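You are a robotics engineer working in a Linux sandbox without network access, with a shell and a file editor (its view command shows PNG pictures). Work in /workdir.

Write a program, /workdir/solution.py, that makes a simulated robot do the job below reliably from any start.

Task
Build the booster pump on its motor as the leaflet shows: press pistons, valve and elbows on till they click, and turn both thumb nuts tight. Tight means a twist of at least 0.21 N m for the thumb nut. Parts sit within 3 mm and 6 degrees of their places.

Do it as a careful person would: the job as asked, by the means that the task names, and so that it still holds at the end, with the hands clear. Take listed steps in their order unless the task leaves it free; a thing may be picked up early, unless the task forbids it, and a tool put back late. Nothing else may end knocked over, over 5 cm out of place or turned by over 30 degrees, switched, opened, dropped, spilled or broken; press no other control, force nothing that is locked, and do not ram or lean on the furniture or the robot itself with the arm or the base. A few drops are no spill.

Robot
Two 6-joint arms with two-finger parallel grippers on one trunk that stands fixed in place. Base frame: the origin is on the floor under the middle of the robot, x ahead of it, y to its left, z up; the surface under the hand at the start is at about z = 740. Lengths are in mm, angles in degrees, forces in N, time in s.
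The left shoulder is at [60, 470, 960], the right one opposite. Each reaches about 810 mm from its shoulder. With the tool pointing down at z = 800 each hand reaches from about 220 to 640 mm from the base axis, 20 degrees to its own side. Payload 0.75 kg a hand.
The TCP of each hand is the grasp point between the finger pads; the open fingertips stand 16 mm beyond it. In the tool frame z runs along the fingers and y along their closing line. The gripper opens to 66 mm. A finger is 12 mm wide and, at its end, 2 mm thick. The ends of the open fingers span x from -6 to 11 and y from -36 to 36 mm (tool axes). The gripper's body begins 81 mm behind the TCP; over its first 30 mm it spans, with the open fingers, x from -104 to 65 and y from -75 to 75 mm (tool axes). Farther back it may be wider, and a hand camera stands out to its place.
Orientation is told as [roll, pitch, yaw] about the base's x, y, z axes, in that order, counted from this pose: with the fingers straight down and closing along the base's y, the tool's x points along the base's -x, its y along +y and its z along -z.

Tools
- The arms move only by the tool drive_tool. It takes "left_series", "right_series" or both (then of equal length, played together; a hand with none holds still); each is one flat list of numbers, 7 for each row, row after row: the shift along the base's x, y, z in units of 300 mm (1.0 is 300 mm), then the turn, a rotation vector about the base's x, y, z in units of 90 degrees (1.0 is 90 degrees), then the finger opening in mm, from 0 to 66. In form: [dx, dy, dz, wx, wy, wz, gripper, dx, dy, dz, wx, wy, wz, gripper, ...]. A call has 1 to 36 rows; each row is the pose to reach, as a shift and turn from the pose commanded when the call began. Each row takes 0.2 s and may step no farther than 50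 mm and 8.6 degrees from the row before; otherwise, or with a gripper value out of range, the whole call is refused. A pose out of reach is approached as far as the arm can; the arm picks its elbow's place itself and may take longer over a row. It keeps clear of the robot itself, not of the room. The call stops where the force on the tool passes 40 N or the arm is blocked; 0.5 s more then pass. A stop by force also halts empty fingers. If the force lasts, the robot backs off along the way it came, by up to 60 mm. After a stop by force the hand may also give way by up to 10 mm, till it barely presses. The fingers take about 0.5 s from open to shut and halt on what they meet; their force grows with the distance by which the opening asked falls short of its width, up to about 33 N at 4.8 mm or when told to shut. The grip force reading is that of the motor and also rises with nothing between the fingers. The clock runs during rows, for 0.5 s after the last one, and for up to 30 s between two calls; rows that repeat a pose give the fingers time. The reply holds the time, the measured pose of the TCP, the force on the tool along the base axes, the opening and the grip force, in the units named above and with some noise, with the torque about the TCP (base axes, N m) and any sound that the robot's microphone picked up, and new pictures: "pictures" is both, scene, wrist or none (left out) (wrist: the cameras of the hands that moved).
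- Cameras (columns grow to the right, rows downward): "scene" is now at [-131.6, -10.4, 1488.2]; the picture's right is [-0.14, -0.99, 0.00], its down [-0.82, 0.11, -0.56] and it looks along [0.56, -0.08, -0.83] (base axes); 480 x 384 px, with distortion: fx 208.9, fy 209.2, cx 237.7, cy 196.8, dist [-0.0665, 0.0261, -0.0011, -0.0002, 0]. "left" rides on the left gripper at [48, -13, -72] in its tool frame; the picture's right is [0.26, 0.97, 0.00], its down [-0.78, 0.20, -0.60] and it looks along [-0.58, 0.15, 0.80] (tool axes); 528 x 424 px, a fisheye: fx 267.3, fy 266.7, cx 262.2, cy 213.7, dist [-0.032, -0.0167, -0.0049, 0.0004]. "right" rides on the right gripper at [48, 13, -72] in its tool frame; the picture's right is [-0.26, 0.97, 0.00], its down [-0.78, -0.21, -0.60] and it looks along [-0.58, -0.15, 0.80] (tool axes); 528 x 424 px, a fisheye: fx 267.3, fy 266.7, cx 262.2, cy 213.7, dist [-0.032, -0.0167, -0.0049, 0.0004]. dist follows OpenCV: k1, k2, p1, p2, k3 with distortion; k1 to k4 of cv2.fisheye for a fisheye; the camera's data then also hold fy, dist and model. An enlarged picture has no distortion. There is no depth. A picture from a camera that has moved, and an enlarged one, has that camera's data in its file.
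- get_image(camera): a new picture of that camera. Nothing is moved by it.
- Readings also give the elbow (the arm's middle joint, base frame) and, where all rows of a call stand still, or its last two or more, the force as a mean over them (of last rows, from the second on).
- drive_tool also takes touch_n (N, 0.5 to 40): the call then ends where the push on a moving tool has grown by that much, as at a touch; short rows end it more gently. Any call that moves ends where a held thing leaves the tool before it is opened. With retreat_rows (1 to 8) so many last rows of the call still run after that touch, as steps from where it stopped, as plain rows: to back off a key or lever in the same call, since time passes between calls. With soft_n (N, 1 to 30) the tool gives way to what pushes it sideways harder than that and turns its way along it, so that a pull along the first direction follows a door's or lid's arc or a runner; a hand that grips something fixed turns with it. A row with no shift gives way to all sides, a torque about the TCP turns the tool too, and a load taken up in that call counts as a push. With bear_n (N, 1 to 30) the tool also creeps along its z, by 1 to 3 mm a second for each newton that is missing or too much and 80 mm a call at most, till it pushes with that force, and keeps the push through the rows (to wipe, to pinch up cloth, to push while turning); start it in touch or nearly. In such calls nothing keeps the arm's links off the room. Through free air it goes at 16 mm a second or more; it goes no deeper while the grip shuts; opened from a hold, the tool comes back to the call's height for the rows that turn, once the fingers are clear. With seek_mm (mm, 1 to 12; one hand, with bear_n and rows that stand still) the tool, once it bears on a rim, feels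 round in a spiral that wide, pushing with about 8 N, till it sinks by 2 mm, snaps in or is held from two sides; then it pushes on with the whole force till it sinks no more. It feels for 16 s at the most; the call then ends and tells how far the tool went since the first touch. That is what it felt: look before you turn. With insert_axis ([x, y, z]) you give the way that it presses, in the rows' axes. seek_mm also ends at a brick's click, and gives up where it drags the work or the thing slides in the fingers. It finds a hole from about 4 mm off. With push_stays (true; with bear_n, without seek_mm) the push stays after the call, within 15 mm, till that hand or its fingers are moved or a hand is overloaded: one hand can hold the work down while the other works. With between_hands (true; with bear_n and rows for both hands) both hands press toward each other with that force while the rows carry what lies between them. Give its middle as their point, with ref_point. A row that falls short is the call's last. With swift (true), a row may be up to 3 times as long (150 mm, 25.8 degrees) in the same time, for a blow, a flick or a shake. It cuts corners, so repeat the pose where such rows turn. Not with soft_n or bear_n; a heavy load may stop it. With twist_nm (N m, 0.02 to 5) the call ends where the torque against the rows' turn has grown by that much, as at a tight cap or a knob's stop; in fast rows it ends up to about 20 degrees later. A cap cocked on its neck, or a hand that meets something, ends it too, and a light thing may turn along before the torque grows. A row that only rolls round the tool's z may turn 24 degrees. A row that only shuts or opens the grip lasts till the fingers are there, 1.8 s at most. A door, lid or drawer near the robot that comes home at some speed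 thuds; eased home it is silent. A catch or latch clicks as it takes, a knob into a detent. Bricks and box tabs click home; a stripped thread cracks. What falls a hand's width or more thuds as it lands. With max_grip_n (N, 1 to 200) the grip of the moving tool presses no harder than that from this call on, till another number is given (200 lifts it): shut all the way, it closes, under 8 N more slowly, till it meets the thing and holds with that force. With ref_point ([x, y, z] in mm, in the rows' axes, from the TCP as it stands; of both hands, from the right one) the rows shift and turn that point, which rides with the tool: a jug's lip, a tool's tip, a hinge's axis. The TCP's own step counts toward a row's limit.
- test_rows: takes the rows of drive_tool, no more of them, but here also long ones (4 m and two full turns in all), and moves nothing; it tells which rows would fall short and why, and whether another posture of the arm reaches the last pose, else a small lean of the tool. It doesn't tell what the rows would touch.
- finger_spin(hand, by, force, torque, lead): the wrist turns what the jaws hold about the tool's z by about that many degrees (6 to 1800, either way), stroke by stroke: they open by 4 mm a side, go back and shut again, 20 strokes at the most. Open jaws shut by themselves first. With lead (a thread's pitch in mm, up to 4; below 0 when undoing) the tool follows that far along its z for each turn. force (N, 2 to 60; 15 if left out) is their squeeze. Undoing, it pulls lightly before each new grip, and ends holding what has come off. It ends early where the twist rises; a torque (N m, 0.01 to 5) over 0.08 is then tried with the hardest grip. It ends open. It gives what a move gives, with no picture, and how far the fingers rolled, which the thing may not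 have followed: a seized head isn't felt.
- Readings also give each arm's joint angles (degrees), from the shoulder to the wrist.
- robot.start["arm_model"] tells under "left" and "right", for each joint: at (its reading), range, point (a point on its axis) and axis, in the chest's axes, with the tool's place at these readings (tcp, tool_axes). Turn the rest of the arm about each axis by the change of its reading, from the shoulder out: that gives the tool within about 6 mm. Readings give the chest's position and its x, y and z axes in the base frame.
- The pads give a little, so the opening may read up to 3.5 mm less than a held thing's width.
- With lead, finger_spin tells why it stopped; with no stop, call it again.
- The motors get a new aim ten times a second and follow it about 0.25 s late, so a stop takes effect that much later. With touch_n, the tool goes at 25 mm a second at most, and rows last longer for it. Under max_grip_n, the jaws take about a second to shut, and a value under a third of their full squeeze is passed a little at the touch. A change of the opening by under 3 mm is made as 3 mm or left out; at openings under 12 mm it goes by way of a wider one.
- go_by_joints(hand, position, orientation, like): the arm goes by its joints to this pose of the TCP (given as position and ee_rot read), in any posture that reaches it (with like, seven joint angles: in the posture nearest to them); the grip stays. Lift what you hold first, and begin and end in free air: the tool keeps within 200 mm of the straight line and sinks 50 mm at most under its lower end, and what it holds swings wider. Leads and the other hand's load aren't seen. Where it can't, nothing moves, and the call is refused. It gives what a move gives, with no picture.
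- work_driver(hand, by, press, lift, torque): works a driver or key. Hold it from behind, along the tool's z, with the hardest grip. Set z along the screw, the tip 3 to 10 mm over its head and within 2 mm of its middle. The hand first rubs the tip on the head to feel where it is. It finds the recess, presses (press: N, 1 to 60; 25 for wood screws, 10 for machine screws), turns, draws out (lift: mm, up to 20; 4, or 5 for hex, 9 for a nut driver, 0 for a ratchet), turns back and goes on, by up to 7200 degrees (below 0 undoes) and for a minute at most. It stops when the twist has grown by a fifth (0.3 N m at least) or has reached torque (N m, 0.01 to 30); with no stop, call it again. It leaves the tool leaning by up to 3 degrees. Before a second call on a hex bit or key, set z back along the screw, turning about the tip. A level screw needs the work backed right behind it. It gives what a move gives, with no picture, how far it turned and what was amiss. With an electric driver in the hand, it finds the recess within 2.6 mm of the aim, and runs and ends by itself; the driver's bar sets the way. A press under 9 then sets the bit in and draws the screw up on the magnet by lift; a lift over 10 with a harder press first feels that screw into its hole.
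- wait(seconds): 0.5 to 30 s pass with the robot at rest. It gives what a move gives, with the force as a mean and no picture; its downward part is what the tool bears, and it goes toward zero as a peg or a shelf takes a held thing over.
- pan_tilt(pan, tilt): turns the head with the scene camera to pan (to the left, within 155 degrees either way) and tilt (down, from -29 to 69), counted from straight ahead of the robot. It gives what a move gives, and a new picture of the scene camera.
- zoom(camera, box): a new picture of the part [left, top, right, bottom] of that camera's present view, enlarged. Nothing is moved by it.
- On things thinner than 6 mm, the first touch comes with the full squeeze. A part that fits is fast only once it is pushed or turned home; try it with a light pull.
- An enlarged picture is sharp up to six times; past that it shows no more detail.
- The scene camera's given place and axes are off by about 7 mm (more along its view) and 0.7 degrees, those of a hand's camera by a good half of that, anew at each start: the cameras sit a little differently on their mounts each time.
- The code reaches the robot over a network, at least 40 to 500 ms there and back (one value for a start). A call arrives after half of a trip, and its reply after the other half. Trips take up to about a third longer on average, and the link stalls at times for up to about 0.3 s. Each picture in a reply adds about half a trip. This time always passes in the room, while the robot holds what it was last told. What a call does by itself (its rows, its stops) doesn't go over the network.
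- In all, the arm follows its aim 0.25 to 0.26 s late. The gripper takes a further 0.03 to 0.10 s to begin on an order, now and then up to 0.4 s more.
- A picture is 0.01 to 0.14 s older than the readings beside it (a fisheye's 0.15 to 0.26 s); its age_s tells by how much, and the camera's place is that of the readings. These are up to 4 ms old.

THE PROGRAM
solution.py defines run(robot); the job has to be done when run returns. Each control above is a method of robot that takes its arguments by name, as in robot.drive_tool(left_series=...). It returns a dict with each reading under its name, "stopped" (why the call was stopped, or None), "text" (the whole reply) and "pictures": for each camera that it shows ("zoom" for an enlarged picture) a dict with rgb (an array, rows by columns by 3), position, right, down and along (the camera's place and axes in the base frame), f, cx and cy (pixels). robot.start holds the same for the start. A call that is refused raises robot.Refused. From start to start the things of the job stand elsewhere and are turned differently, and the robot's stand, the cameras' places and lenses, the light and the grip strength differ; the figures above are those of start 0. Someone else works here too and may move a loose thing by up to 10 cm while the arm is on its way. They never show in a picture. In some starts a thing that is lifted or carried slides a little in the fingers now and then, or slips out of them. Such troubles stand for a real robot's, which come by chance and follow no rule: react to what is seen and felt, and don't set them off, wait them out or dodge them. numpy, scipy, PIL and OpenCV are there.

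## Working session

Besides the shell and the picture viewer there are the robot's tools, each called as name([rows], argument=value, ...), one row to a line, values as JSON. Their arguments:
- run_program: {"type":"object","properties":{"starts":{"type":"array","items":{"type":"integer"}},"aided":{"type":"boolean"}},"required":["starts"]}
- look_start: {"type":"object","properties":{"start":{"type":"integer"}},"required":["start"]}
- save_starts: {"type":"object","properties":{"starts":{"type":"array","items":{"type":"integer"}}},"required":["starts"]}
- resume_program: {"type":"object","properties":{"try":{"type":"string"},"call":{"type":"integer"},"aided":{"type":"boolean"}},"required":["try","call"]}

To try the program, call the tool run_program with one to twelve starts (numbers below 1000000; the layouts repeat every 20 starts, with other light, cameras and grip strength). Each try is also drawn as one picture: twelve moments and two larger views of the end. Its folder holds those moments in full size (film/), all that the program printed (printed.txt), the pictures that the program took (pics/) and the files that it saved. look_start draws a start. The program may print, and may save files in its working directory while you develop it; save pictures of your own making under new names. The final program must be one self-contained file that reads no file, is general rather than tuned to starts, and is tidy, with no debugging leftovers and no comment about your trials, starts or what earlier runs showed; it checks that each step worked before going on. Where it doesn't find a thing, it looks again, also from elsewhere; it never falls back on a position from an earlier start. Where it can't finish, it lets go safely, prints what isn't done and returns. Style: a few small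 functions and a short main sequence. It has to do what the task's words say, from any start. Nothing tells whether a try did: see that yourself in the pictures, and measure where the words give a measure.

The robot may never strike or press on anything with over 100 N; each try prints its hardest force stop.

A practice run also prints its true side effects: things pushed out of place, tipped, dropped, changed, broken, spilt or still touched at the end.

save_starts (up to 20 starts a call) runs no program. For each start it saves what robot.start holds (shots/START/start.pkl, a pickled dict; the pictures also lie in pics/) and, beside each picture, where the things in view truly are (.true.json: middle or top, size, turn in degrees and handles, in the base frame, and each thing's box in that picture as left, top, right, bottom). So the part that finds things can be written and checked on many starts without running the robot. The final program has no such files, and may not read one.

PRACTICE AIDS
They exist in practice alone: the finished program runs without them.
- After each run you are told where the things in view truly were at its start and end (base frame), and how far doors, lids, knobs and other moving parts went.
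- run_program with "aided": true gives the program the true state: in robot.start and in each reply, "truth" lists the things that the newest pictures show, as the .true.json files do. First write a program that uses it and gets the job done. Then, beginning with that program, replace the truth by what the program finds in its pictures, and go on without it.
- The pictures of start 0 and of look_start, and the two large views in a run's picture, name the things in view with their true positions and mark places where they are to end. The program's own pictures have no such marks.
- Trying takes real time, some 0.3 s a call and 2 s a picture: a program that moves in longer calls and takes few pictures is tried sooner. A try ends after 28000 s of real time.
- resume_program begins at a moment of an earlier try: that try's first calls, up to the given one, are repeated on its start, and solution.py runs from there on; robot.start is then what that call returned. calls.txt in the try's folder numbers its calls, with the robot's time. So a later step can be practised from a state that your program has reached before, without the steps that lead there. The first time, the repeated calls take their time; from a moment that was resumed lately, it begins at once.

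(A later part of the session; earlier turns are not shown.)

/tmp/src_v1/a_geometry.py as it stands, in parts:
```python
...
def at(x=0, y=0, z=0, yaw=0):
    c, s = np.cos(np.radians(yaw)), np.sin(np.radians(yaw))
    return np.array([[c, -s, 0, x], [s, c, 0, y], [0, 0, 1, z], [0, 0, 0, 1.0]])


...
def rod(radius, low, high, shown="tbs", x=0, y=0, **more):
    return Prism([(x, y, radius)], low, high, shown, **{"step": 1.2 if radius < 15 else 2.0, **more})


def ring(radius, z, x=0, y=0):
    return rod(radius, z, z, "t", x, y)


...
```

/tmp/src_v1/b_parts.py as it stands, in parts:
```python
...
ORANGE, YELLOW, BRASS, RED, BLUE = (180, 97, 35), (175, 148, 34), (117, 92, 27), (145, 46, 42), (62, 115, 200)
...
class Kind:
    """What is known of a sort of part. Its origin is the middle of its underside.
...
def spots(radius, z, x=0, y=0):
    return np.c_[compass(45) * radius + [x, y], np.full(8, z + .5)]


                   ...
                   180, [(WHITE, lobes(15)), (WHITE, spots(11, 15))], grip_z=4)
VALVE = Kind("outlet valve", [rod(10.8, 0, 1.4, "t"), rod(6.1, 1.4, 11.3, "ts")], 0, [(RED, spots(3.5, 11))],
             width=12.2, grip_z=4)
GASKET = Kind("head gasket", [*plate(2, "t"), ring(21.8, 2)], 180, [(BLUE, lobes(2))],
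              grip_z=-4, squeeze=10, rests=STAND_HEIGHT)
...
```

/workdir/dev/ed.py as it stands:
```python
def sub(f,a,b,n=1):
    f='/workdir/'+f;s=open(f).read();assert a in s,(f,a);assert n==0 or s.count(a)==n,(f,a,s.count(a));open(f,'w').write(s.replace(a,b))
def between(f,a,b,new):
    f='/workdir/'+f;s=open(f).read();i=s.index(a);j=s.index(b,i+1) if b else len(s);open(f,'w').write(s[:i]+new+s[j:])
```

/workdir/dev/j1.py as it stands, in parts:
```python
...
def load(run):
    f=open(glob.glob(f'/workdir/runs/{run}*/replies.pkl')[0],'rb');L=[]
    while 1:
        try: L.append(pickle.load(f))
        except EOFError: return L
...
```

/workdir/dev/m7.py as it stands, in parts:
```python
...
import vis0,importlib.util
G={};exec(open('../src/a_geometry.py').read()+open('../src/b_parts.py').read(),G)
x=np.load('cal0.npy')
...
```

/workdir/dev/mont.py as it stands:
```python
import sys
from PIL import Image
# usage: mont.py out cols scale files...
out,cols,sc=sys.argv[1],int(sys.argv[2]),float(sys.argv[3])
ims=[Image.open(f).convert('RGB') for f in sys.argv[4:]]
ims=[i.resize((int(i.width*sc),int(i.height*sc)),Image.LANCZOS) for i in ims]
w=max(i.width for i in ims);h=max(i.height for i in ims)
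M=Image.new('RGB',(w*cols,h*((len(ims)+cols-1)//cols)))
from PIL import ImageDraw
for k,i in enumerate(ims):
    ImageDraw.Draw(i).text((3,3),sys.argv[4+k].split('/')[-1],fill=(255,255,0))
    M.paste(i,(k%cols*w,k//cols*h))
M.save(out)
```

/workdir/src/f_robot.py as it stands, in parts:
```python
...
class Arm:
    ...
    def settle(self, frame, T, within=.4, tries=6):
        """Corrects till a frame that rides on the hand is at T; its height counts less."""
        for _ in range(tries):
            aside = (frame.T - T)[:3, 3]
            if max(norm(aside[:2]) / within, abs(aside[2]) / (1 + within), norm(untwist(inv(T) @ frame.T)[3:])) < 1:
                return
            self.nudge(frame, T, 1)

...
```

```bash
cd /workdir && cat src/g_rig.py src/h_plan.py src/i_skills.py src/z_main.py; cat dev/hooks.py dev/build.py dev/x0.py dev/x1.py dev/lg.sh
```

```text
# ---------------------------------------------------------------- seeing

SORTS = {BEARING: 1, WOBBLE: 1, HOUSING: 1, DIAPHRAGM: 1, PISTON: 4, VALVE_PLATE: 1, VALVE: 1, GASKET: 1, HEAD: 1, NUT: 2, ELBOW: 2}
BENCH = (470, -50), (250, 510)
FITS = .5


def corners_of(middle, half):
    return np.array(list(itertools.product(*zip(np.subtract(middle, half), np.add(middle, half)))))


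class Rig:
    """The robot, with all that it believes of itself and the parts."""

    def __init__(self, robot):
        self.robot, self.belief, self.parts, self.heard = robot, Belief(), [], ""
        self.left, self.right = self.arms = Arm(self, "left"), Arm(self, "right")
        self.scene = Camera(self, "scene", None, camera_pose(robot.start["pictures"]["scene"]), spread((6, 6, 9), .6))
        self.motor = None

    def call(self, tool, **arguments):
        reply = getattr(self.robot, tool)(**arguments)
        for arm in self.arms:
            arm.take(reply)
        self.heard += str(reply.get("heard", ""))
        return reply

    def other(self, arm):
        return self.left if arm is self.right else self.right

    def hiders(self, camera, thing):
        """What may stand between a camera and a thing."""
        view, place = inv(camera.T), thing.T[:3, 3]
        return [(view @ other.T, other.solids, .8 if isinstance(other, Fingers) else -.25)
                for other in self.parts + [arm.fingers for arm in self.arms]
                if other is not thing and norm(other.T[:3, 3] - place) < (400 if isinstance(other, Fingers) else 130)]

    def locate(self, picture, camera, thing, least=FITS):
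        """Fits a thing to a picture and takes that in, if it fits."""
        T, H = thing.seen_from(camera)
        fit = picture.fit(thing.solids, T, H @ self.belief.cov @ H.T + np.diag(spread(.1, .05) ** 2), self.hiders(camera, thing))
        if fit.merit >= least:
            self.belief.learn(H, fit.information, fit.pull)
        return fit.merit >= least

    def doubt(self, camera, thing):
        """By how many mm a thing may lie beside where a camera expects it."""
        H = thing.seen_from(camera)[1][:3]
        return np.sqrt(np.trace(H @ self.belief.cov @ H.T))


def spot_parts(rig, picture, camera, wanted, place, extent):
    """Searches a picture for so many parts of each kind; gives their kinds and poses in the camera's frame."""
    found = sorted(((score, kind, fit.T) for kind in wanted for score, fit in search(picture, camera.T, kind, place, extent)),
                   key=lambda each: -each[0])
    taken, spotted = [(part.kind, inv(camera.T) @ part.T) for part in rig.parts], []
    for score, kind, T in found:
        behind = 1.2 * moved(T, [[0, 0, kind.height / 2]])
        covered = any(solid.hides(moved(inv(there), behind), inv(there)[:3, 3], 2)[0]
                      for other, there in taken + spotted for solid in other.solids)
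        if score > .35 and not covered and sum(each is kind for each, _ in spotted) < wanted[kind]:
            spotted.append((kind, T))
    return spotted


def adopt(rig, picture, camera, part, T, height_doubt):
    """Takes in that a part stands upright where a picture shows it."""
    part.put(camera, T, spread(1.5, 2))
    part.loosen(spread(0, 0), .02 * (part.T - camera.T)[:3, 3])
    rig.locate(picture, camera, part)
    part.ride_on(None)
    part.expect(None, at(*part.T[:2, 3], TABLE_Z + part.kind.rests, yaw_of(part.T)), spread((999, 999, height_doubt), (.15, .15, 999)))


def survey(rig):
    """Finds the motor and all the parts with the scene camera."""
    picture = rig.scene.panorama(corners_of((*BENCH[0], TABLE_Z + 25), (*BENCH[1], 25)))
    for wanted in ({MOTOR: 1}, SORTS):
        for kind, T in spot_parts(rig, picture, rig.scene, wanted, *BENCH):
            rig.parts.append(Part(rig.belief, kind))
            adopt(rig, picture, rig.scene, rig.parts[-1], T, .5)
    rig.motor = rig.parts[0]
    rig.label = label_side(picture, rig.scene, rig.motor)
    rig.overview = picture


def label_side(picture, camera, motor):
    """Evidence that the label is on the motor's -y side (above 0) or opposite (below 0)."""
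    T, votes = motor.seen_from(camera)[0], 0
    eye = inv(T)[:2, 3]
    for side, angle in itertools.product((-1, 1), np.radians(np.arange(-36, 37, 6))):
        outward = side * np.array([np.sin(angle), -np.cos(angle)])
        points = np.array([[*outward * 33.8, z] for z in (-38, -44, -60, -66, -78, -84)])
        if outward @ eye > .5 * norm(eye) and picture.in_view(points, T, motor.solids, ()).all():
            light = picture.sample(picture.pixels(moved(T, points))[None])[0].mean(1) + 10
            votes += side * np.clip(np.log(np.median(light[:4]) / light[4:].mean()) - .45, -.45, .45)
    return votes


def viewpoint(arm, target, turn, leans, distances):
    """A pose of the fingertips from which the hand's camera looks past them at a point."""
    mount = arm.camera.seen_from(arm.fingers)[0]
    for distance, lean in itertools.product(distances, leans):
        axes = leaning(arm.linkage.heading(target) + turn, lean)
        T = at(*target) @ axes @ at(*-moved(mount, np.array([0, -.28, .96]) * distance))
        if strain(arm, T) < 5:
            return T
    raise Trouble(f"the {arm.side} hand finds no place to look from")


def calibrate(rig, arm):
    """Learns the errors of an arm and its camera from the motor and the hand's own fingers."""
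    camera, motor = arm.camera, rig.motor
    rig.locate(camera.picture(moved(arm.fingers.T, corners_of((0, 0, -14), (12, 42, 18)))), camera, arm.fingers, .4)
    seen = 0
    for turn, leans in ((0, (20, 30, 40, 50)), (-35, (5, 15, 25, 40, 55)), (35, (25, 35, 45, 55)), (0, (45, 55)), (20, (10, 25, 40, 55))):
        travel(rig, arm, arm.fingers, viewpoint(arm, moved(motor.T, [0, 0, 0]), turn, leans, (270, 320, 380, 450)))
        picture = camera.picture(moved(motor.T, MOTOR.skin[MOTOR.skin[:, 2] > -90]), 10 + 1.5 * rig.doubt(camera, motor))
        if rig.locate(picture, camera, motor):
            seen += 1
            rig.label += label_side(picture, camera, motor)
        if seen == 4:
            return
    if seen < 2:
        raise Trouble(f"the {arm.side} hand's camera does not find the motor")


# ---------------------------------------------------------------- planning

CLEAR_Z = FLANGE_Z + STUD_TIP + 20
LEANS = np.arange(0, 47, 5.)


def strain(arm, T):
    """How awkward a pose of the fingertips is for the arm; infinite where it is out of reach."""
    joints = arm.linkage.inverse(T @ inv(TIP)) - arm.joints.offsets
    if not within_limits(joints) or joints[2] < 27:
        return np.inf
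    return (joints[3] / 70) ** 2 + (joints[5] / 130) ** 2 + (max(42 - joints[2], 0) / 12) ** 2 + (max(30 - joints[4], 0) / 10) ** 2


def clearance(T, opening, points):
    """How near the gripper comes to some points or the table, with its fingertips at T."""
    solids, near = gripper(opening), moved(inv(T), points)
    body = min(moved(T, solid.skin)[:, 2].min() for solid in solids[4:]) - TABLE_Z - TRAY_DEPTH - 8
    near = near[norm(near - [0, 0, -60], axis=1) < 150]
    return min([body] + [solid.distance(near).min() for solid in solids if len(near)])


def obstacles(rig, part):
    return np.vstack([moved(other.T, other.kind.skin) for other in rig.parts if other is not part])


def cost(arm, T, rise, opening, points):
    """How badly the fingertips go to T from some way above it."""
    total = max(strain(arm, T), strain(arm, at(z=rise) @ T))
    if np.isfinite(total):
        room = clearance(T, opening, points)
        total += np.inf if room < .3 else 6 / room
    return total


def grip_pose(heading, lean, depth, contact=3.5):
    """The fingertips' pose in a part's frame, with their lowest corner at depth and their pads across its axis."""
    rim = np.vstack([np.linspace(FINGER[i], FINGER[j], 100) for i, j in ((4, 0), (0, 1), (1, 5))])
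    rim = moved(leaning(0, lean), rim)
    ahead = rim[rim[:, 2] <= rim[:, 2].min() + contact, 0]
    return at(yaw=heading) @ at(-(ahead.min() + ahead.max()) / 2, 0, depth - rim[:, 2].min()) @ leaning(0, lean)


def turns(kind):
    """The turns after which a part is the same again."""
    return [at(yaw=yaw) for yaw in np.arange(0, 360, kind.period or 10)]


def best_turn(arm, kind, T, grip, rise, opening, points):
    """The cost and the pose of the easiest of a part's like poses."""
    return min(((cost(arm, T @ turn @ grip, rise, opening, points), T @ turn) for turn in turns(kind)), key=lambda each: each[0])


def plan_grip(rig, arm, part, start, goal, depth):
    """The cost and the fingertips' pose in the part's frame of the best grip to bring it from start to goal."""
    kind, points, best = part.kind, obstacles(rig, part), (np.inf, None)
    for lean, heading in itertools.product(LEANS, kind.headings):
        grip = grip_pose(heading, lean, depth)
        total, turned = best_turn(arm, kind, start, grip, 60, kind.ajar + 5, points)
        total += (lean / 30) ** 2 + (wrap(heading, 90) / 25) ** 2 * (kind.period > 90)
        if total < best[0]:
            total += best_turn(arm, kind, goal, grip, max(CLEAR_Z + 10 - goal[2, 3], 30) if goal[2, 3] > 800 else 50, kind.ajar, points)[0]
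            best = min(best, (total, inv(start) @ turned @ grip), key=lambda each: each[0])
    return best


def travel(rig, arm, frame, T):
    """Brings a frame that rides on the hand to T, over the parts and round or over the motor."""
    def floor(place):
        away = norm(place[:2] - rig.motor.T[:2, 3]) if rig.motor else np.inf
        return np.interp(away, (135, 230), (CLEAR_Z, TABLE_Z + 62))

    start = frame.T
    if start[2, 3] < floor(start[:3, 3]) - 8:
        arm.go(frame, at(z=floor(start[:3, 3]) - start[2, 3]) @ start)
    over = at(z=max(floor(T[:3, 3]) - T[2, 3], 0)) @ T
    arm.move(arm.swing_to(frame, over, floor))
    if over[2, 3] > T[2, 3]:
        arm.go(frame, T)


def park(rig, arm):
    travel(rig, arm, arm.fingers, at(380, arm.linkage.shoulder[1], 990) @ leaning(0, 10))


def watch(rig, arm):
    """Puts a hand where its camera sees the top of the pump from the side."""
    T = viewpoint(arm, moved(rig.motor.T, [0, 0, 45]), 0, (38, 45, 52), (320, 360, 400, 450))
    if norm((T - arm.fingers.T)[:3, 3]) > 30:
        travel(rig, arm, arm.fingers, T)


# ---------------------------------------------------------------- picking and placing

def look_at(rig, camera, things, points, border=10):
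    """Takes one picture of some points and fits some things to it; tells which of them fitted."""
    picture = camera.picture(points, border)
    return [rig.locate(picture, camera, thing, .4 if isinstance(thing, Fingers) else FITS) for thing in things]


def around(rig, camera, part):
    half = part.kind.radius + 2 + 2 * rig.doubt(camera, part)
    return moved(part.T, np.vstack([np.c_[compass(45) * half, np.full(8, z)] for z in (0, part.kind.height)]))


def pick(rig, arm, part, grip):
    kind, fingers = part.kind, arm.fingers
    arm.opening = min(kind.ajar + 5, 66)
    travel(rig, arm, fingers, at(z=50 + kind.height / 2) @ part.T @ grip)
    if not look_at(rig, arm.camera, [part], around(rig, arm.camera, part))[0]:
        raise Trouble(f"the {kind.name} is not where it was")
    arm.go(fingers, at(z=kind.height - kind.grip_z + 12) @ part.T @ grip)
    tips = moved(fingers.T, corners_of((0, 0, -6), (6, arm.opening / 2 + 3, 6)))
    if not look_at(rig, arm.camera, [part, fingers], np.vstack([around(rig, arm.camera, part), tips]))[0]:
        raise Trouble(f"the {kind.name} is not where it was")
    arm.settle(fingers, at(z=kind.height - kind.grip_z + 5) @ part.T @ grip, .8)
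    arm.go(fingers, at(z=3) @ part.T @ grip)
    arm.settle(fingers, part.T @ grip, .4)
    arm.grip(0, kind.squeeze)
    if abs(fingers.opening - kind.width + 1) > 3.5:
        raise Trouble(f"the {kind.name} is not between the fingers")
    part.ride_on(fingers)
    part.loosen(spread(.8, 1.5))
    arm.held = part
    arm.go(part, at(z=45) @ part.T)


def measure(rig, arm, part, support, goal):
    """Looks with both hands at a held part and at its place."""
    points = np.vstack([moved(part.T, part.kind.skin), moved(goal, part.kind.skin)])
    points = corners_of((points.min(0) + points.max(0)) / 2, np.ptp(points, axis=0) / 2)
    things = [part, support] + [rig.motor] * (support is not rig.motor)
    pictures = [(each.camera, each.camera.picture(points, 15)) for each in (arm, rig.other(arm))]
    return [[rig.locate(picture, camera, thing) for thing in things] for camera, picture in pictures]


def place(rig, arm, part, support, seat, entry):
    kind = part.kind
    turn = inv(support.T @ seat) @ best_turn(arm, kind, support.T @ seat, inv(part.local), entry + 20, kind.ajar, obstacles(rig, part))[1]

    def goal(height):
        return at(z=height) @ support.T @ seat @ turn

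    travel(rig, arm, part, goal(entry + 22))
    arm.settle(part, goal(entry + 12), 1.5)
    part.loosen(spread(1, 2))
    measure(rig, arm, part, support, goal(entry - kind.height))
    arm.settle(part, goal(entry + 5), .6)
    measure(rig, arm, part, support, goal(entry - kind.height))
    arm.settle(part, goal(entry + 2.5))
    rest, height = arm.force, entry + 2.5
    end = max(0, 1 - kind.grip_z)
    while height > end - 1:
        height = max(height - (2 if height > entry - 5 else 5), end - 1)
        arm.follow(arm.line_to(part, goal(height)), free=False)
        if (arm.force - rest)[2] > 6:
            break
    return goal, rest


def release(rig, arm, part, support, T):
    arm.grip(part.kind.ajar)
    arm.held = None
    part.put(support, inv(support.T) @ T, spread((.6, .6, .2), (.1, .1, 1)))
    arm.go(arm.fingers, at(z=30) @ arm.fingers.T)
    look_at(rig, arm.camera, [support, part], around(rig, arm.camera, part))


def press(rig, arm, rest, most=30, done=lambda: False):
    rig.heard = ""
    for want in (*range(6, most, 4), most, most):
        if rig.heard or done():
            return True
        J = arm.joints.T[:3, :3] @ arm.linkage.jacobian(arm.joints.read)[:3]
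        torque = np.degrees(J.T @ (arm.force - rest - [0, 0, want])) / 1000
        arm.send([arm.command + torque / arm.STIFFNESS])
    return False


def fit_part(rig, kind, support, seat, entry, clicks=False):
    part = next(p for p in rig.parts if p.kind is kind and p.parent is None)
    plans = [(*plan_grip(rig, arm, part, part.T, support.T @ seat, kind.grip_z), arm) for arm in rig.arms]
    total, grip, arm = min(plans, key=lambda each: each[0])
    if grip is None:
        raise Trouble(f"no grip for the {kind.name}")
    watch(rig, rig.other(arm))
    pick(rig, arm, part, grip)
    goal, rest = place(rig, arm, part, support, seat, entry)
    if clicks or kind.radius < 30:
        press(rig, arm, rest, done=lambda: not clicks and (part.T - goal(0))[2, 3] < 1)
    arm.relax()
    release(rig, arm, part, support, goal(0))
    return part


# ---------------------------------------------------------------- the job

def prepare(rig):
    for arm in rig.arms:
        park(rig, arm)
    survey(rig)
    for arm in rig.arms:
        calibrate(rig, arm)
        watch(rig, arm)
    if rig.label < 0:
        rig.motor.ride_on(None)
        A = carried(at(yaw=180))
        rig.motor.local = rig.motor.local @ at(yaw=180)
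        rig.belief.cov[rig.motor.slot] = A @ rig.belief.cov[rig.motor.slot]
        rig.belief.cov[:, rig.motor.slot] = rig.belief.cov[:, rig.motor.slot] @ A.T


STEPS = [(BEARING, MOTOR, at(), 10.7), (WOBBLE, MOTOR, at(z=4), 8), (HOUSING, MOTOR, at(), STUD_TIP),
         (DIAPHRAGM, MOTOR, at(z=20), STUD_TIP - 20), *((PISTON, DIAPHRAGM, at(x, y, 3), 6, True) for x, y in PEGS),
         (VALVE_PLATE, MOTOR, at(z=23), STUD_TIP - 23), (VALVE, VALVE_PLATE, at(z=15), 6, True),
         (GASKET, MOTOR, at(z=38), STUD_TIP - 38), (HEAD, MOTOR, at(z=40), STUD_TIP - 40)]


def do_step(rig, kind, on, *more):
    fit_part(rig, kind, next(p for p in rig.parts if p.kind is on), *more)


def run(robot):
    rig = Rig(robot)
    prepare(rig)
    for step in STEPS:
        do_step(rig, *step)

# ================= dev hooks
import pickle, time, traceback, os, sys, io
np.set_printoptions(precision=2, suppress=True, linewidth=250)
CFG = dict(stop=99, resume=None, draw=True)
#CFG
_S = dict(calls=0, pic=None, n=0, clock=0, t0=time.time())
_log = open('log.txt', 'w', buffering=1)
def LOG(*a): print(f"[{_S['calls']}]", *a, file=_log)
def F(v, p=1): return '(' + ' '.join(f'{x:.{p}f}' for x in np.ravel(v)) + ')'
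class Rec:
    def __init__(s, robot): s.r = robot; s.start = robot.start; s.Refused = robot.Refused; s.f = open('replies.pkl', 'wb'); s.dump('start', {}, robot.start)
    def dump(s, name, kw, o):
        o2 = dict(o); o2['pictures'] = {k: {**p, 'rgb': cv2.imencode('.png', np.asarray(p['rgb']), [cv2.IMWRITE_PNG_COMPRESSION, 1])[1]} for k, p in (o.get('pictures') or {}).items()}
        pickle.dump((name, kw, o2), s.f); s.f.flush()
    def __getattr__(s, name):
        def f(**kw):
            o = getattr(s.r, name)(**kw); _S['calls'] += 1; _S['clock'] = o.get('clock', _S['clock']); s.dump(name, kw, o)
            if o.get('truth'): _S['truth'] = o['truth']
            if o.get('stopped'): LOG('STOPPED', o['stopped'])
            for k in o:
                if any(w in k for w in ('sound', 'reach', 'heard', 'short', 'micro')): LOG('KEY', k, o[k])
            for l in o['text'].split('\n'):
                if any(w in l for w in ('click', 'thud', 'crack', 'slid', 'left the')): LOG('TEXT', l)
            return o
        return f
def wrap_(owner, name, before=None, after=None):
    g = owner if isinstance(owner, dict) else None
    if g is not None and name not in g: return
    if g is None and not hasattr(owner, name): return
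    orig = g[name] if g is not None else getattr(owner, name)
    def f(*a, **k):
        b = before(*a, **k) if before else None
        r = orig(*a, **k)
        if after: after(r, b, *a, **k)
        return r
    if g is not None: g[name] = f
    else: setattr(owner, name, f)
def nm(t): return t.kind.name if hasattr(t, 'kind') else type(t).__name__
def _flush():
    if _S['pic'] is not None and CFG['draw']: cv2.imwrite(f"fit_{_S['picn']:04d}.jpg", _S['im'][..., ::-1], [cv2.IMWRITE_JPEG_QUALITY, 88])
def _overlay(pic, solids, T, others):
    if pic is not _S['pic']: _S['pic'] = pic; _S['picn'] = getattr(pic, 'number', _S['calls']); _S['im'] = pic.image.clip(0, 255).astype(np.uint8)
    P, t = pic.outline(solids, T, others)
    if len(P):
        uv, n = pic.project(P, t, T); close = max(1, .2 * pic.f / T[2, 3]); d, g = pic.nearest_edges(uv, n, 2 * close)
        for u, ok in zip(uv, (g > 0) & (abs(d) < close)): cv2.circle(_S['im'], tuple((u * 16).astype(int).tolist()), 16, (0, 255, 0) if ok else (255, 0, 0), -1, cv2.LINE_AA, 4)
    _flush(); return len(P)
wrap_(Picture, '__init__', after=lambda r, b, s, *a, **k: setattr(s, 'number', _S['calls']))
wrap_(Picture, 'fit', after=lambda r, b, s, solids, T, cov, others=(): _S.update(fit=(r, solids, T, cov, others)))
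def _loc(r, b, rig, pic, cam, thing, *a, **k):
    if 'fit' not in _S: return
    fit, solids, T, cov, others = _S.pop('fit'); n = _overlay(pic, solids, fit.T, others)
    d = untwist(inv(T) @ fit.T); d[:3] = thing.T[:3, :3] @ d[:3]
    LOG(f"  fit p{pic.number} {cam.name:5} {nm(thing):13} {'ok ' if r else 'BAD'} sh {fit.share:.2f} me {fit.merit:.2f} n {n} d", F(d), 'sd', F(np.sqrt(np.diag(cov))), f'{time.time() - b:.1f}s')
wrap_(Rig, 'locate', before=lambda *a, **k: time.time(), after=_loc)
def _line(r, b, arm, frame, T, *a, **k): _S['aim'] = (frame, T)
wrap_(Arm, 'line_to', after=_line); wrap_(Arm, 'swing_to', after=_line)
def _send(r, b, arm, aims, **k):
    s = ''
    if _S.get('aim'):
        fr, T = _S.pop('aim'); s = f"{nm(fr)} to {F(T[:3, 3])} err {F((fr.T - T)[:3, 3])} rot {F(untwist(fr.T @ inv(T))[3:])}"
    else: s = f"tips {F(arm.fingers.T[:3, 3])}"
    LOG(f"{arm.side[0].upper()} t{_S['clock']:.0f} n{len(aims)}", s, 'F', F(arm.force), 'M', F(arm.torque, 2), f'g {arm.fingers.opening}', 'q', F(arm.joints.read, 0), k or '')
wrap_(Arm, 'send', after=_send)
G = globals()
wrap_(G, 'plan_grip', after=lambda r, b, rig, arm, part, *a, **k: LOG('plan', arm.side, nm(part), f'{r[0]:.1f}', '' if r[1] is None else f'lean {180 - tilt_of(r[1]):.0f}'))
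wrap_(G, 'calibrate', after=lambda r, b, rig, arm: LOG('offsets', F(arm.joints.offsets, 2), 'label', rig.label, 'motor', F(untwist(rig.motor.T), 1)))
for _n in 'pick place release press measure travel'.split():
    wrap_(G, _n, before=lambda *a, _n=_n, **k: LOG('--', _n) if _n != 'travel' else None)
class _P(pickle.Pickler):
    def persistent_id(s, o):
        if isinstance(o, Rec): return 'robot'
        if isinstance(o, Kind): return 'K' + o.name
        if isinstance(o, type) and G.get(o.__name__) is o and o.__module__ == Rig.__module__: return 'C' + o.__name__
        if isinstance(o, list):
            for k in G.values():
                if isinstance(k, Kind) and k.solids is o: return 'S' + k.name
class _U(pickle.Unpickler):
    def persistent_load(s, i):
        if i == 'robot': return s.robot
        if i[0] == 'C': return G[i[1:]]
        k = next(k for k in G.values() if isinstance(k, Kind) and k.name == i[1:]); return k if i[0] == 'K' else k.solids
def checkpoint(rig, i):
    if getattr(rig, 'overview', None) is not None: rig.overview.maps = {}
    with open(f'state_{i}.pkl', 'wb') as f: _P(f).dump((rig, _S['calls']))
    LOG(f'==== checkpoint {i} real {time.time() - _S["t0"]:.0f}s')
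    for p in rig.parts:
        if p.parent is not None or p is rig.motor: LOG('     ', nm(p), F(untwist(inv(rig.motor.T) @ p.T if p is not rig.motor else p.T)))
def run(robot):
    robot = Rec(robot)
    try:
        if CFG['resume']:
            u = _U(open(f"/workdir/runs/{CFG['resume'][0]}/state_{CFG['resume'][1]}.pkl", 'rb')); u.robot = robot; rig, _S['calls'] = u.load(); first = CFG['resume'][1]
        else:
            rig = Rig(robot); prepare(rig); first = 0
        _S['rig'] = rig
        if 'pre' in G: pre(rig)
        for i in range(first, len(STEPS) + 1):
            checkpoint(rig, i)
            if i >= min(CFG['stop'], len(STEPS)): break
            LOG('==== step', i, STEPS[i][0].name); do_step(rig, *STEPS[i])
        if 'extra' in G: extra(rig)
    except Exception as e:
        LOG(traceback.format_exc()); print('EXC', repr(e)[:300])
"""python3 dev/build.py final | dev [cfg python] [extra file]"""
import glob,sys
s=''.join(open(f).read().rstrip('\n')+'\n\n\n' for f in sorted(glob.glob('/workdir/src/*.py'))).rstrip('\n')+'\n'
if sys.argv[1]=='dev':
    s+=open('/workdir/dev/hooks.py').read().replace('#CFG','CFG.update(%s)'%(sys.argv[2] if len(sys.argv)>2 else ''))
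    for f in sys.argv[3:]: s+=open(f).read()
compile(s,'solution.py','exec');open('/workdir/solution.py','w').write(s)
def snap(cam, pts, name, border=10):
    p = cam.picture(pts, border); cv2.imwrite(name + '.png', p.image.clip(0, 255).astype(np.uint8)[..., ::-1]); return p
def the(rig, kind, n=0): return [q for q in rig.parts if q.kind is kind][n]
def pre(rig):
    for a in rig.arms:
        a.lag, a.lag_cov = np.c_[a.sag, a.PLAY], np.array([np.diag([1, .3 * p]) ** 2 for p in a.PLAY])
def extra(rig):
    park(rig, rig.left); rnd = np.random.default_rng(0)
    for a, T0 in ((rig.right, at(430, -40, 960) @ leaning(45, 20)), (rig.right, at(350, -250, 810) @ leaning(100, 10)), (rig.left, at(404, 15, 950) @ leaning(-40, 10))):
        if a is rig.left: park(rig, rig.right)
        travel(rig, a, a.fingers, at(z=15) @ T0)
        for i in range(6):
            T = at(*rnd.normal(0, 3, 2)) @ T0; a.go(a.fingers, at(z=15) @ T); a.go(a.fingers, T); s = ''
            def e(): d = (a.fingers.T - T)[:3, 3]; return f'{norm(d[:2]):.1f}/{d[2]:.1f} '
            for k in range(5):
                s += e(); d = (a.fingers.T - T)[:3, 3]
                if norm(d[:2]) < .4 and abs(d[2]) < 1.4: break
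                a.nudge(a.fingers, T, 1)
            s += ' || '
            for k in range(3):
                T = at(z=-2) @ T; a.nudge(a.fingers, T, .5); s += e()
            LOG('RES', s, f'rot {norm(untwist(inv(T) @ a.fingers.T)[3:]):.1f}', F(a.lag[:, 1], 2))
#!/bin/bash
# lg.sh run from to : compact log
awk -v a=$2 -v b=$3 '{n=$1; gsub(/[\[\]]/,"",n); if ((n+0>=a && n+0<=b) || $1 !~ /^\[/) print}' /workdir/runs/$1*/log.txt | sed -E 's/ q \([^)]*\)//; s/ M \([^)]*\)//; s/ [0-9.]+s$//; s/\{.max_grip_n.: 200\}//; s/ sd \(.*//; s/ n[0-9]+ / /' | cut -c1-${4:-150}
```

```bash
cd /workdir && grep -n "checkpoint\|==== step" runs/017_start0/log.txt; dev/lg.sh 017 440 560 170 | tail -60; ls runs/017_start0 | head -80
```

```text
1:[372] ==== checkpoint 7 real 0s
10:[372] ==== step 7 piston
83:[427] ==== checkpoint 8 real 101s
93:[427] ==== step 8 valve plate
162:[482] ==== checkpoint 9 real 196s
173:[482] ==== step 9 outlet valve
205:    LOG('==== step', i, STEPS[i][0].name); do_step(rig, *STEPS[i])
[481] L t712 Fingers to (404.2 14.8 908.4) err (-0.7 -0.1 0.6) rot (-0.2 0.1 0.2) F (0.9 -0.7 -2.4) g 60.0 
[482]   fit p482 left  motor         ok  sh 0.86 me 0.86 n 300 d (-0.3 -0.2 -0.1 0.0 0.0 -0.0)
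[482]   fit p482 left  valve plate   ok  sh 0.96 me 0.93 n 277 d (0.5 -0.4 0.8 -0.0 -0.1 -0.5)
[482] ==== checkpoint 9 real
[482]       motor (403.6 14.9 851.0 0.0 -0.1 -30.8)
[482]       drive housing (0.2 0.4 0.3 -0.1 -0.0 -0.0)
[482]       wobble plate (-0.0 0.0 4.0 -0.0 0.0 90.0)
[482]       valve plate (0.9 -0.1 23.2 0.1 0.0 179.5)
[482]       piston (-10.4 -10.8 22.6 0.5 -0.6 10.3)
[482]       piston (-10.5 10.6 23.0 1.3 0.9 -169.7)
[482]       piston (11.9 -10.6 22.9 -0.1 0.0 -59.7)
[482]       piston (11.4 11.7 23.0 0.0 0.1 140.3)
[482]       diaphragm (0.5 0.1 19.9 -0.0 0.0 0.3)
[482]       cam bearing (-0.1 -0.1 0.4 0.1 -0.6 170.0)
[482] ==== step 9 outlet valve
[482] plan left outlet valve inf 
[482] plan right outlet valve 2.1 lean 15
[483] L t716 Fingers to (403.8 14.9 944.9) err (0.7 -0.6 2.8) rot (-0.5 -0.5 -0.0) F (0.1 0.6 -1.3) g 60.0 
[484] L t720 Fingers to (287.8 147.3 1024.6) err (-1.2 0.5 6.1) rot (0.0 0.3 -0.8) F (2.7 -2.4 1.6) g 60.0 
[484] -- pick
[485] R t724 Fingers to (347.1 -194.9 821.2) err (-4.3 -5.5 -2.3) rot (0.7 0.8 -0.7) F (-0.3 0.6 1.0) g 20.9 
[486] R t725 Fingers to (347.1 -194.9 805.0) err (-2.2 -0.1 -0.9) rot (0.1 0.6 0.2) F (-1.2 -2.3 1.0) g 20.9 
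[487]   fit p487 right outlet valve  ok  sh 0.61 me 0.61 n 97 d (0.4 -0.4 -0.1 -0.0 -0.1 0.0)
[488] R t727 Fingers to (347.3 -195.0 768.5) err (-1.0 1.0 0.8) rot (0.1 -0.2 0.4) F (0.3 0.3 2.1) g 20.9 
[489]   fit p489 right outlet valve  ok  sh 0.61 me 0.61 n 93 d (0.6 0.1 0.1 0.0 -0.0 0.0)
[489]   fit p489 right Fingers       ok  sh 0.97 me 0.97 n 120 d (0.0 0.1 -0.1 -0.0 0.0 -0.0)
[490] R t729 Fingers to (347.4 -195.0 761.5) err (-1.5 -0.2 -1.0) rot (-0.4 0.2 0.0) F (-1.2 -2.2 1.5) g 20.9 
[491] R t730 Fingers to (347.4 -195.0 761.5) err (3.3 2.0 3.7) rot (0.6 -0.7 0.0) F (2.4 2.3 -2.3) g 20.9 
[492] R t732 Fingers to (347.4 -195.0 761.5) err (-1.7 -0.2 -0.4) rot (-0.2 0.0 -0.1) F (0.9 0.7 1.1) g 20.9 
[493] R t732 Fingers to (347.4 -195.0 761.5) err (-1.0 -1.8 -1.8) rot (-0.3 0.5 0.2) F (-1.8 -0.6 1.4) g 20.9 
[494] R t734 Fingers to (347.4 -195.0 761.5) err (3.1 0.9 2.4) rot (0.5 -0.6 -0.3) F (0.8 0.8 -1.0) g 20.9 
[495] R t735 Fingers to (347.4 -195.0 761.5) err (1.2 0.7 0.4) rot (0.1 -0.2 0.0) F (-1.8 -1.1 0.8) g 20.9 
[496] R t736 Fingers to (347.4 -195.0 761.5) err (-1.1 -0.3 -0.7) rot (-0.1 0.2 -0.2) F (1.3 0.5 0.3) g 20.9 
[497] R t737 Fingers to (347.4 -195.0 761.5) err (-1.5 -0.3 0.6) rot (-0.0 0.2 0.0) F (0.5 0.0 -2.7) g 20.9 
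[498] R t738 Fingers to (347.4 -195.0 752.2) err (-0.0 -0.7 -1.3) rot (-0.0 0.1 -0.3) F (-1.4 -1.7 1.5) g 20.9 
[499] R t739 Fingers to (347.4 -195.0 749.2) err (-1.1 0.7 -0.6) rot (0.1 0.2 0.1) F (-3.0 -0.9 2.2) g 20.9 
[500] R t740 Fingers to (347.4 -195.0 749.2) err (0.9 0.7 0.1) rot (0.0 -0.1 -0.1) F (0.2 0.5 -2.7) g 20.9 
[501] R t742 Fingers to (347.4 -195.0 749.2) err (1.6 0.9 1.5) rot (0.3 -0.3 -0.1) F (1.2 2.6 -2.4) g 20.9 
[502] R t743 Fingers to (347.4 -195.0 749.2) err (-1.3 -0.7 -0.8) rot (-0.2 0.2 0.2) F (0.6 0.1 1.3) g 20.9 
[503] R t744 Fingers to (347.4 -195.0 749.2) err (1.3 0.8 -0.2) rot (0.1 -0.3 -0.2) F (0.1 -0.1 -1.4) g 20.9 
[504] R t745 Fingers to (347.4 -195.0 749.2) err (0.4 0.8 0.5) rot (0.0 0.0 0.0) F (1.2 1.0 -2.1) g 20.9 
[505] R t746 Fingers to (347.4 -195.0 749.2) err (1.4 -0.3 0.7) rot (0.0 0.0 0.0) F (1.0 0.8 -1.6) g 20.9 
[506] R t747 Fingers to (347.4 -195.0 749.2) err (0.6 0.3 0.5) rot (0.0 0.0 -0.1) F (1.8 1.0 -1.7) g 20.9 
[507] R t749 tips (347.7 -195.1 750.1) F (1.2 1.9 -0.1) g 5.3 
[507] Traceback (most recent call last):
  File "solution.py", line 1268, in run
    LOG('==== step', i, STEPS[i][0].name); do_step(rig, *STEPS[i])
                                           ~~~~~~~^^^^^^^^^^^^^^^^
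  File "solution.py", line 1159, in do_step
    fit_part(rig, kind, next(p for p in rig.parts if p.kind is on), *more)
    ~~~~~~~~^^^^^^^^^^^^^^^^^^^^^^^^^^^^^^^^^^^^^^^^^^^^^^^^^^^^^^^^^^^^^^
  File "solution.py", line 1126, in fit_part
    pick(rig, arm, part, grip)
    ~~~~^^^^^^^^^^^^^^^^^^^^^^
  File "solution.py", line 1200, in f
    r = orig(*a, **k)
  File "solution.py", line 1060, in pick
    raise Trouble(f"the {kind.name} is not between the fingers")
<run_path>.Trouble: the outlet valve is not between the fingers

calls.txt
film
film.png
fit_0376.jpg
fit_0378.jpg
fit_0397.jpg
fit_0398.jpg
fit_0407.jpg
fit_0408.jpg
fit_0427.jpg
fit_0431.jpg
fit_0433.jpg
fit_0449.jpg
fit_0450.jpg
fit_0459.jpg
fit_0460.jpg
fit_0482.jpg
fit_0487.jpg
fit_0489.jpg
log.txt
pics
printed.txt
replies.pkl
solution.py
state_7.pkl
state_8.pkl
state_9.pkl
```

```bash
cd /workdir && ls runs/017_start0/pics | tail -8 && python3 dev/mont.py /tmp/m.png 2 1.2 runs/017_start0/fit_0487.jpg runs/017_start0/fit_0489.jpg
```

```text
510_zoom.json
510_zoom.png
533_zoom.json
533_zoom.png
538_zoom.json
538_zoom.png
540_zoom.json
540_zoom.png
```

View /tmp/m.png

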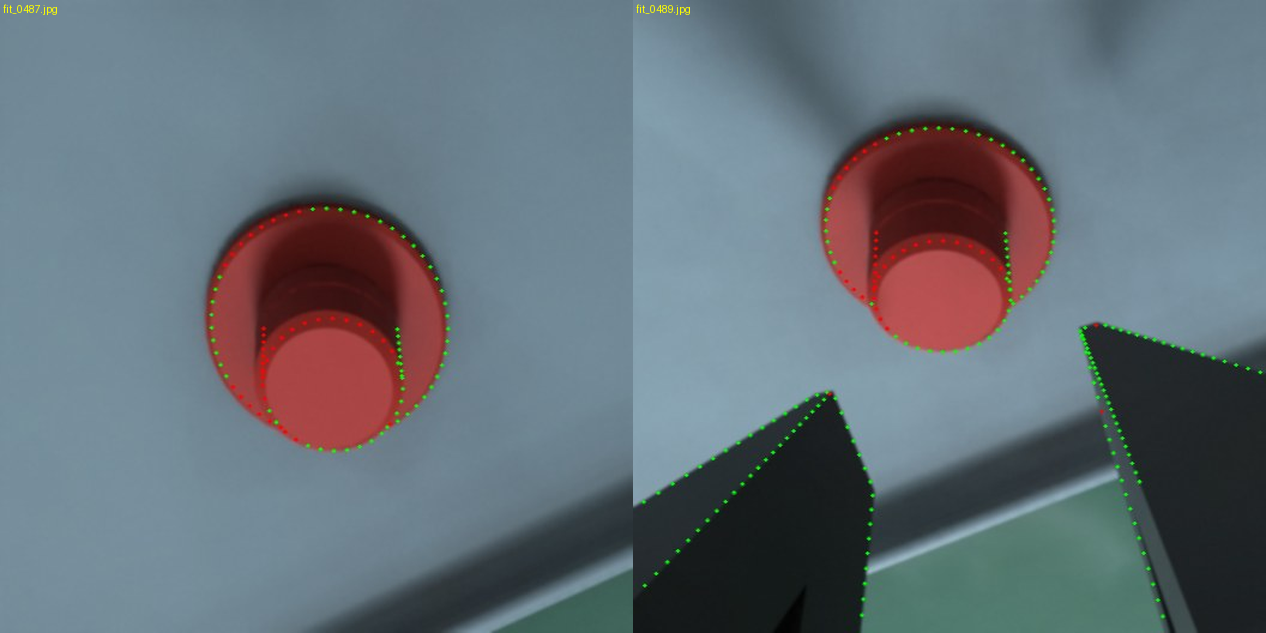

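```bash
cd /workdir && cat dev/lib.py dev/j1.py dev/ed.py dev/fake.py dev/p1.py; cat shots/0/pics/000_scene.true.json | python3 -c "
import json,sys
d=json.load(sys.stdin)
for t in (d if isinstance(d,list) else d.get('things',d)): print(t)" | cut -c1-220
```

```text
import glob,pickle,json,sys,time,os
from PIL import Image
for _f in sorted(glob.glob('/workdir/src/*.py')): exec(compile(open(_f).read(),_f,'exec'))
np.set_printoptions(precision=2,suppress=True,linewidth=200)
def loadpic(f):
    f=f.rsplit('.',1)[0];p=json.load(open(f+'.json'));p['rgb']=np.array(Image.open(f+'.png').convert('RGB'));return p
def overlay(im,pic,solids,T,others=(),sc=1):
    P,t=pic.outline(solids,T,others)
    if not len(P): return
    uv,n=pic.project(P,t,T);close=max(1,.2*pic.f/T[2,3]);d,g=pic.nearest_edges(uv,n,2*close)
    for u,ok in zip(uv,(g>0)&(abs(d)<close)): cv2.circle(im,tuple((((u+.5)*sc-.5)*16).astype(int).tolist()),14,(0,255,0) if ok else (255,0,0),-1,cv2.LINE_AA,4)
def canvas(pic,sc=1): return cv2.resize(pic.image.clip(0,255).astype(np.uint8),None,fx=sc,fy=sc,interpolation=cv2.INTER_CUBIC)
def save(name,ims,cols):
    h=max(i.shape[0] for i in ims);w=max(i.shape[1] for i in ims);M=np.zeros((h*((len(ims)+cols-1)//cols),w*cols,3),np.uint8)
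    for k,i in enumerate(ims): M[k//cols*h:k//cols*h+i.shape[0],k%cols*w:k%cols*w+i.shape[1]]=i
    cv2.imwrite(name,M[...,::-1])
KINDS=[MOTOR,BEARING,WOBBLE,HOUSING,DIAPHRAGM,PISTON,VALVE_PLATE,VALVE,GASKET,HEAD,NUT,ELBOW]
def truths(n): return json.load(open(f'/workdir/shots/{n%20}/pics/000_scene.true.json'))['things']
from lib import *
def load(run):
    f=open(glob.glob(f'/workdir/runs/{run}*/replies.pkl')[0],'rb');L=[]
    while 1:
        try: L.append(pickle.load(f))
        except EOFError: return L
def rp(o,s): return pose(Rotation.from_euler('xyz',o[s+'_ee_rot'],degrees=True).as_matrix(),o[s+'_position'])@DOWN
def series(run,side):
    L=load(run);lk=Linkage([60,470 if side=='left' else -470,960]);out=[]
    C=rp(L[0][2],side);C[:3,:3]=DOWN[:3,:3]
    for i,(n,kw,o) in enumerate(L):
        if side+'_position' not in o: continue
        rows=kw.get(side+'_series');path=[]
        if rows:
            for r in np.reshape(rows,(-1,7)):
                path.append(pose(Rotation.from_rotvec(r[3:6]*90,degrees=True).as_matrix()@C[:3,:3],C[:3,3]+r[:3]*300))
            C=path[-1]
        q=lk.inverse(rp(o,side));J=lk.jacobian(q);R=lk.forward(q)[:3,:3]
        tau=np.degrees((R@J[:3]).T@o[side+'_ft_force'])/1000+(R@J[3:]).T@o[side+'_torque']
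        out.append(dict(i=i,t=o['clock'],q=q,c=lk.inverse(C),n=len(path),tau=tau,name=n))
    return out
if __name__=='__main__':
    S=series('009',sys.argv[1])
    for a,b in zip(S,S[1:]):
        if int(sys.argv[2])<=b['i']<=int(sys.argv[3]):
            print(b['i'],f"{b['t']-a['t']:.1f} n{b['n']}",' | '.join(f"{b['c'][j]-a['c'][j]:5.2f} {b['q'][j]-a['q'][j]:5.2f} {b['c'][j]-b['q'][j]:5.2f} {b['tau'][j]:5.1f}" for j in (0,1,2,4)))
def sub(f,a,b,n=1):
    f='/workdir/'+f;s=open(f).read();assert a in s,(f,a);assert n==0 or s.count(a)==n,(f,a,s.count(a));open(f,'w').write(s.replace(a,b))
def between(f,a,b,new):
    f='/workdir/'+f;s=open(f).read();i=s.index(a);j=s.index(b,i+1) if b else len(s);open(f,'w').write(s[:i]+new+s[j:])
from lib import *
class FakeRobot:
    def __init__(s,n): s.start=pickle.load(open(f'/workdir/shots/{n}/start.pkl','rb'))
NAMES={k.name:k for k in KINDS};NAMES['pump motor']=MOTOR;NAMES['pump elbow']=ELBOW
def all_things(n):
    T={}
    for c in ('scene','left','right'):
        for t in json.load(open(f'/workdir/shots/{n}/pics/000_{c}.true.json'))['things']: T[(t['name'],tuple(t['centre']))]=t
    return list(T.values())
def true_pose(t):
    k=NAMES[t['name']];T=at(*t['centre'][:2],TABLE_Z+k.rests,t['yaw'])
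    return T@at(-9.8) if k is ELBOW else T
REF=None
def fake_rig(n):
    rig=Rig(FakeRobot(n));things=all_things(n)
    things.sort(key=lambda t:KINDS.index(NAMES[t['name']]))
    for t in things:
        p=Part(rig.belief,NAMES[t['name']]);p.put(None,true_pose(t),spread(0,0));rig.parts.append(p)
    e=rig.parts[-1];p=Part(rig.belief,ELBOW);p.put(None,e.T@at(58,30),spread(0,0));rig.parts.append(p)
    rig.motor=rig.parts[0];return rig
if __name__=='__main__':
    for n in range(20):
        r=fake_rig(n);print(n,len(r.parts),collections.Counter(SORTS)-collections.Counter(p.kind for p in r.parts) and [k.name for k in (collections.Counter(SORTS)-collections.Counter(p.kind for p in r.parts)).elements()])
from fake import *
for n in map(int,sys.argv[1:] or range(20)):
    rig=fake_rig(n);s=f'{n:2}'
    if n==0: print(rig.parts[-1].T@[9.8,0,0,1])
    for kind,on,seat,*m in STEPS:
        part=next(p for p in rig.parts if p.kind is kind and p.parent is None);sup=next(p for p in rig.parts if p.kind is on)
        c,g,a=min([(*plan_grip(rig,a,part,part.T,sup.T@seat,kind.grip_z),a) for a in rig.arms],key=lambda e:e[0])
        s+=f' {kind.name[:4]}:'+('   -    ' if g is None else f'{a.side[0]}{c:4.1f}/{180-tilt_of(g):2.0f}')
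        part.put(sup,seat,spread(0,0))
    print(s)
{'name': 'pump motor', 'centre': [400.0, 9.0, 832.0], 'size': [160.0, 120.0, 185.0], 'yaw': -31.0, 'tilt': 0, 'foot_top_z': [740.0, 925.0], 'box': [197, 157, 237, 213]}
{'name': 'cam bearing', 'centre': [345.0, -252.0, 750.0], 'size': [24.0, 24.0, 12.0], 'yaw': 2.0, 'tilt': 0, 'foot_top_z': [744.0, 756.0], 'box': [276, 193, 283, 199]}
{'name': 'wobble plate', 'centre': [484.0, -285.0, 752.0], 'size': [41.0, 41.0, 16.0], 'yaw': 2.0, 'tilt': 0, 'foot_top_z': [744.0, 760.0], 'box': [274, 166, 283, 175]}
{'name': 'drive housing', 'centre': [312.0, 335.0, 754.0], 'size': [104.0, 56.0, 20.0], 'yaw': 1.0, 'tilt': 0, 'foot_top_z': [744.0, 764.0], 'box': [131, 207, 147, 232]}
{'name': 'diaphragm', 'centre': [314.0, 231.0, 756.0], 'size': [104.0, 56.0, 9.0], 'yaw': 1.0, 'tilt': 0, 'foot_top_z': [752.0, 761.0], 'box': [158, 205, 172, 227]}
{'name': 'valve plate', 'centre': [438.0, 337.0, 754.0], 'size': [104.0, 56.0, 20.0], 'yaw': 1.0, 'tilt': 0, 'foot_top_z': [744.0, 764.0], 'box': [135, 184, 149, 205]}
{'name': 'head gasket', 'centre': [440.0, 233.0, 753.0], 'size': [104.0, 56.0, 2.0], 'yaw': 1.0, 'tilt': 0, 'foot_top_z': [752.0, 754.0], 'box': [159, 182, 173, 201]}
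{'name': 'pump head', 'centre': [452.0, -212.0, 762.0], 'size': [104.0, 56.0, 37.0], 'yaw': 2.0, 'tilt': 0, 'foot_top_z': [744.0, 781.0], 'box': [259, 168, 272, 187]}
{'name': 'piston', 'centre': [293.0, -202.0, 749.0], 'size': [14.0, 14.0, 10.0], 'yaw': -88.0, 'tilt': 0, 'foot_top_z': [744.0, 754.0]}
{'name': 'piston', 'centre': [295.0, -254.0, 749.0], 'size': [14.0, 14.0, 10.0], 'yaw': -88.0, 'tilt': 0, 'foot_top_z': [744.0, 754.0]}
{'name': 'piston', 'centre': [297.0, -306.0, 749.0], 'size': [14.0, 14.0, 10.0], 'yaw': -88.0, 'tilt': 0, 'foot_top_z': [744.0, 754.0]}
{'name': 'piston', 'centre': [299.0, -358.0, 749.0], 'size': [14.0, 14.0, 10.0], 'yaw': -88.0, 'tilt': 0, 'foot_top_z': [744.0, 754.0]}
{'name': 'outlet valve', 'centre': [343.0, -200.0, 750.0], 'size': [22.0, 22.0, 12.0], 'yaw': -88.0, 'tilt': 0, 'foot_top_z': [744.0, 755.0]}
{'name': 'thumb nut', 'centre': [347.0, -304.0, 751.0], 'size': [29.0, 29.0, 14.0], 'yaw': 92.0, 'tilt': 0, 'foot_top_z': [744.0, 758.0], 'box': [288, 191, 294, 197]}
{'name': 'pump elbow', 'centre': [410.0, -293.0, 761.0], 'size': [38.0, 20.0, 34.0], 'yaw': -88.0, 'tilt': 0, 'foot_top_z': [744.0, 778.0], 'box': [280, 178, 290, 186]}
{'name': 'thumb nut', 'centre': [349.0, -356.0, 751.0], 'size': [29.0, 29.0, 14.0], 'yaw': 92.0, 'tilt': 0, 'foot_top_z': [744.0, 758.0], 'box': [299, 189, 306, 195]}
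```

```bash
cd /workdir/dev && python3 - <<'E'
from ed import *
between('src/b_parts.py','VALVE = Kind','GASKET = Kind','''VALVE = Kind("outlet valve", [rod(11, 0, 1.2, "t"), rod(6.45, 1.2, 10.7, "ts"), ring(5.55, 11.5)], 0, [(RED, spots(3.5, 11))],
             width=12.9, grip_z=3.5, squeeze=7)
''')
sub('src/i_skills.py','at(z=kind.height - kind.grip_z + 5) @ part.T @ grip, .8)','at(z=kind.height - kind.grip_z + 5) @ part.T @ grip, 1.5, 3)')
sub('src/i_skills.py','arm.settle(fingers, part.T @ grip, .4)','arm.settle(fingers, part.T @ grip, .8, 4)')
E
cat > x1.py <<'E'
def pre(rig):
    for a in rig.arms:
        a.lag, a.lag_cov = np.c_[a.sag, a.PLAY], np.array([np.diag([1, .3 * p]) ** 2 for p in a.PLAY])
E
cd .. && python3 dev/build.py dev "stop=12,resume=('017_start0',9)" dev/x0.py dev/x1.py
```

```text
(no output)
```

resume_program(try="017_start0", call=482)

```text
start 0: the program ran to its end; ended at 737 s after 14 calls; force stops 0; side effects: bp valve is still touched; picture: runs/019_start0/film.png
truly, at the start (base frame, mm): pump motor middle [400.0, 9.0, 832.0], turned -31.0 degrees; cam bearing middle [345.0, -252.0, 750.0], turned 2.0 degrees; wobble plate middle [484.0, -285.0, 752.0], turned 2.0 degrees; drive housing middle [312.0, 335.0, 754.0], turned 1.0 degrees; diaphragm middle [314.0, 231.0, 756.0], turned 1.0 degrees; valve plate middle [438.0, 337.0, 754.0], turned 1.0 degrees; head gasket middle [440.0, 233.0, 753.0], turned 1.0 degrees; pump head middle [452.0, -212.0, 762.0], turned 2.0 degrees; piston middle [293.0, -202.0, 749.0], turned -88.0 degrees; piston middle [295.0, -254.0, 749.0], turned -88.0 degrees; piston middle [297.0, -306.0, 749.0], turned -88.0 degrees; piston middle [299.0, -358.0, 749.0], turned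 -88.0 degrees; outlet valve middle [343.0, -200.0, 750.0], turned -88.0 degrees; thumb nut middle [347.0, -304.0, 751.0], turned 92.0 degrees; pump elbow middle [410.0, -293.0, 761.0], turned -88.0 degrees; thumb nut middle [349.0, -356.0, 751.0], turned 92.0 degrees
truly, at the end (base frame, mm): pump motor middle [400.0, 9.0, 832.0], turned -31.0 degrees; drive housing middle [401.0, 9.0, 862.0], turned -31.0 degrees; diaphragm middle [400.0, 9.0, 876.0], turned -31.0 degrees; valve plate middle [401.0, 9.0, 885.0], turned -32.0 degrees; head gasket middle [440.0, 233.0, 753.0], turned 1.0 degrees; pump head middle [452.0, -212.0, 762.0], turned 2.0 degrees; piston middle [404.0, -6.0, 880.0], turned -178.0 degrees; piston middle [415.0, 13.0, 880.0], turned 22.0 degrees; piston middle [385.0, 5.0, 880.0], turned -109.0 degrees; piston middle [396.0, 24.0, 880.0], turned 71.0 degrees; outlet valve middle [344.0, -200.0, 750.0], turned -88.0 degrees; thumb nut middle [347.0, -304.0, 751.0], turned 92.0 degrees; pump elbow middle [410.0, -293.0, 761.0], turned -88.0 degrees; thumb nut middle [349.0, -356.0, 751.0], turned 92.0 degrees; pump elbow middle [442.0, -350.0, 761.0], turned -88.0 degrees; pump fittings tray middle [394.0, -277.0, 748.0], turned -88.0 degrees
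EXC Trouble('the outlet valve is not between the fingers')
```

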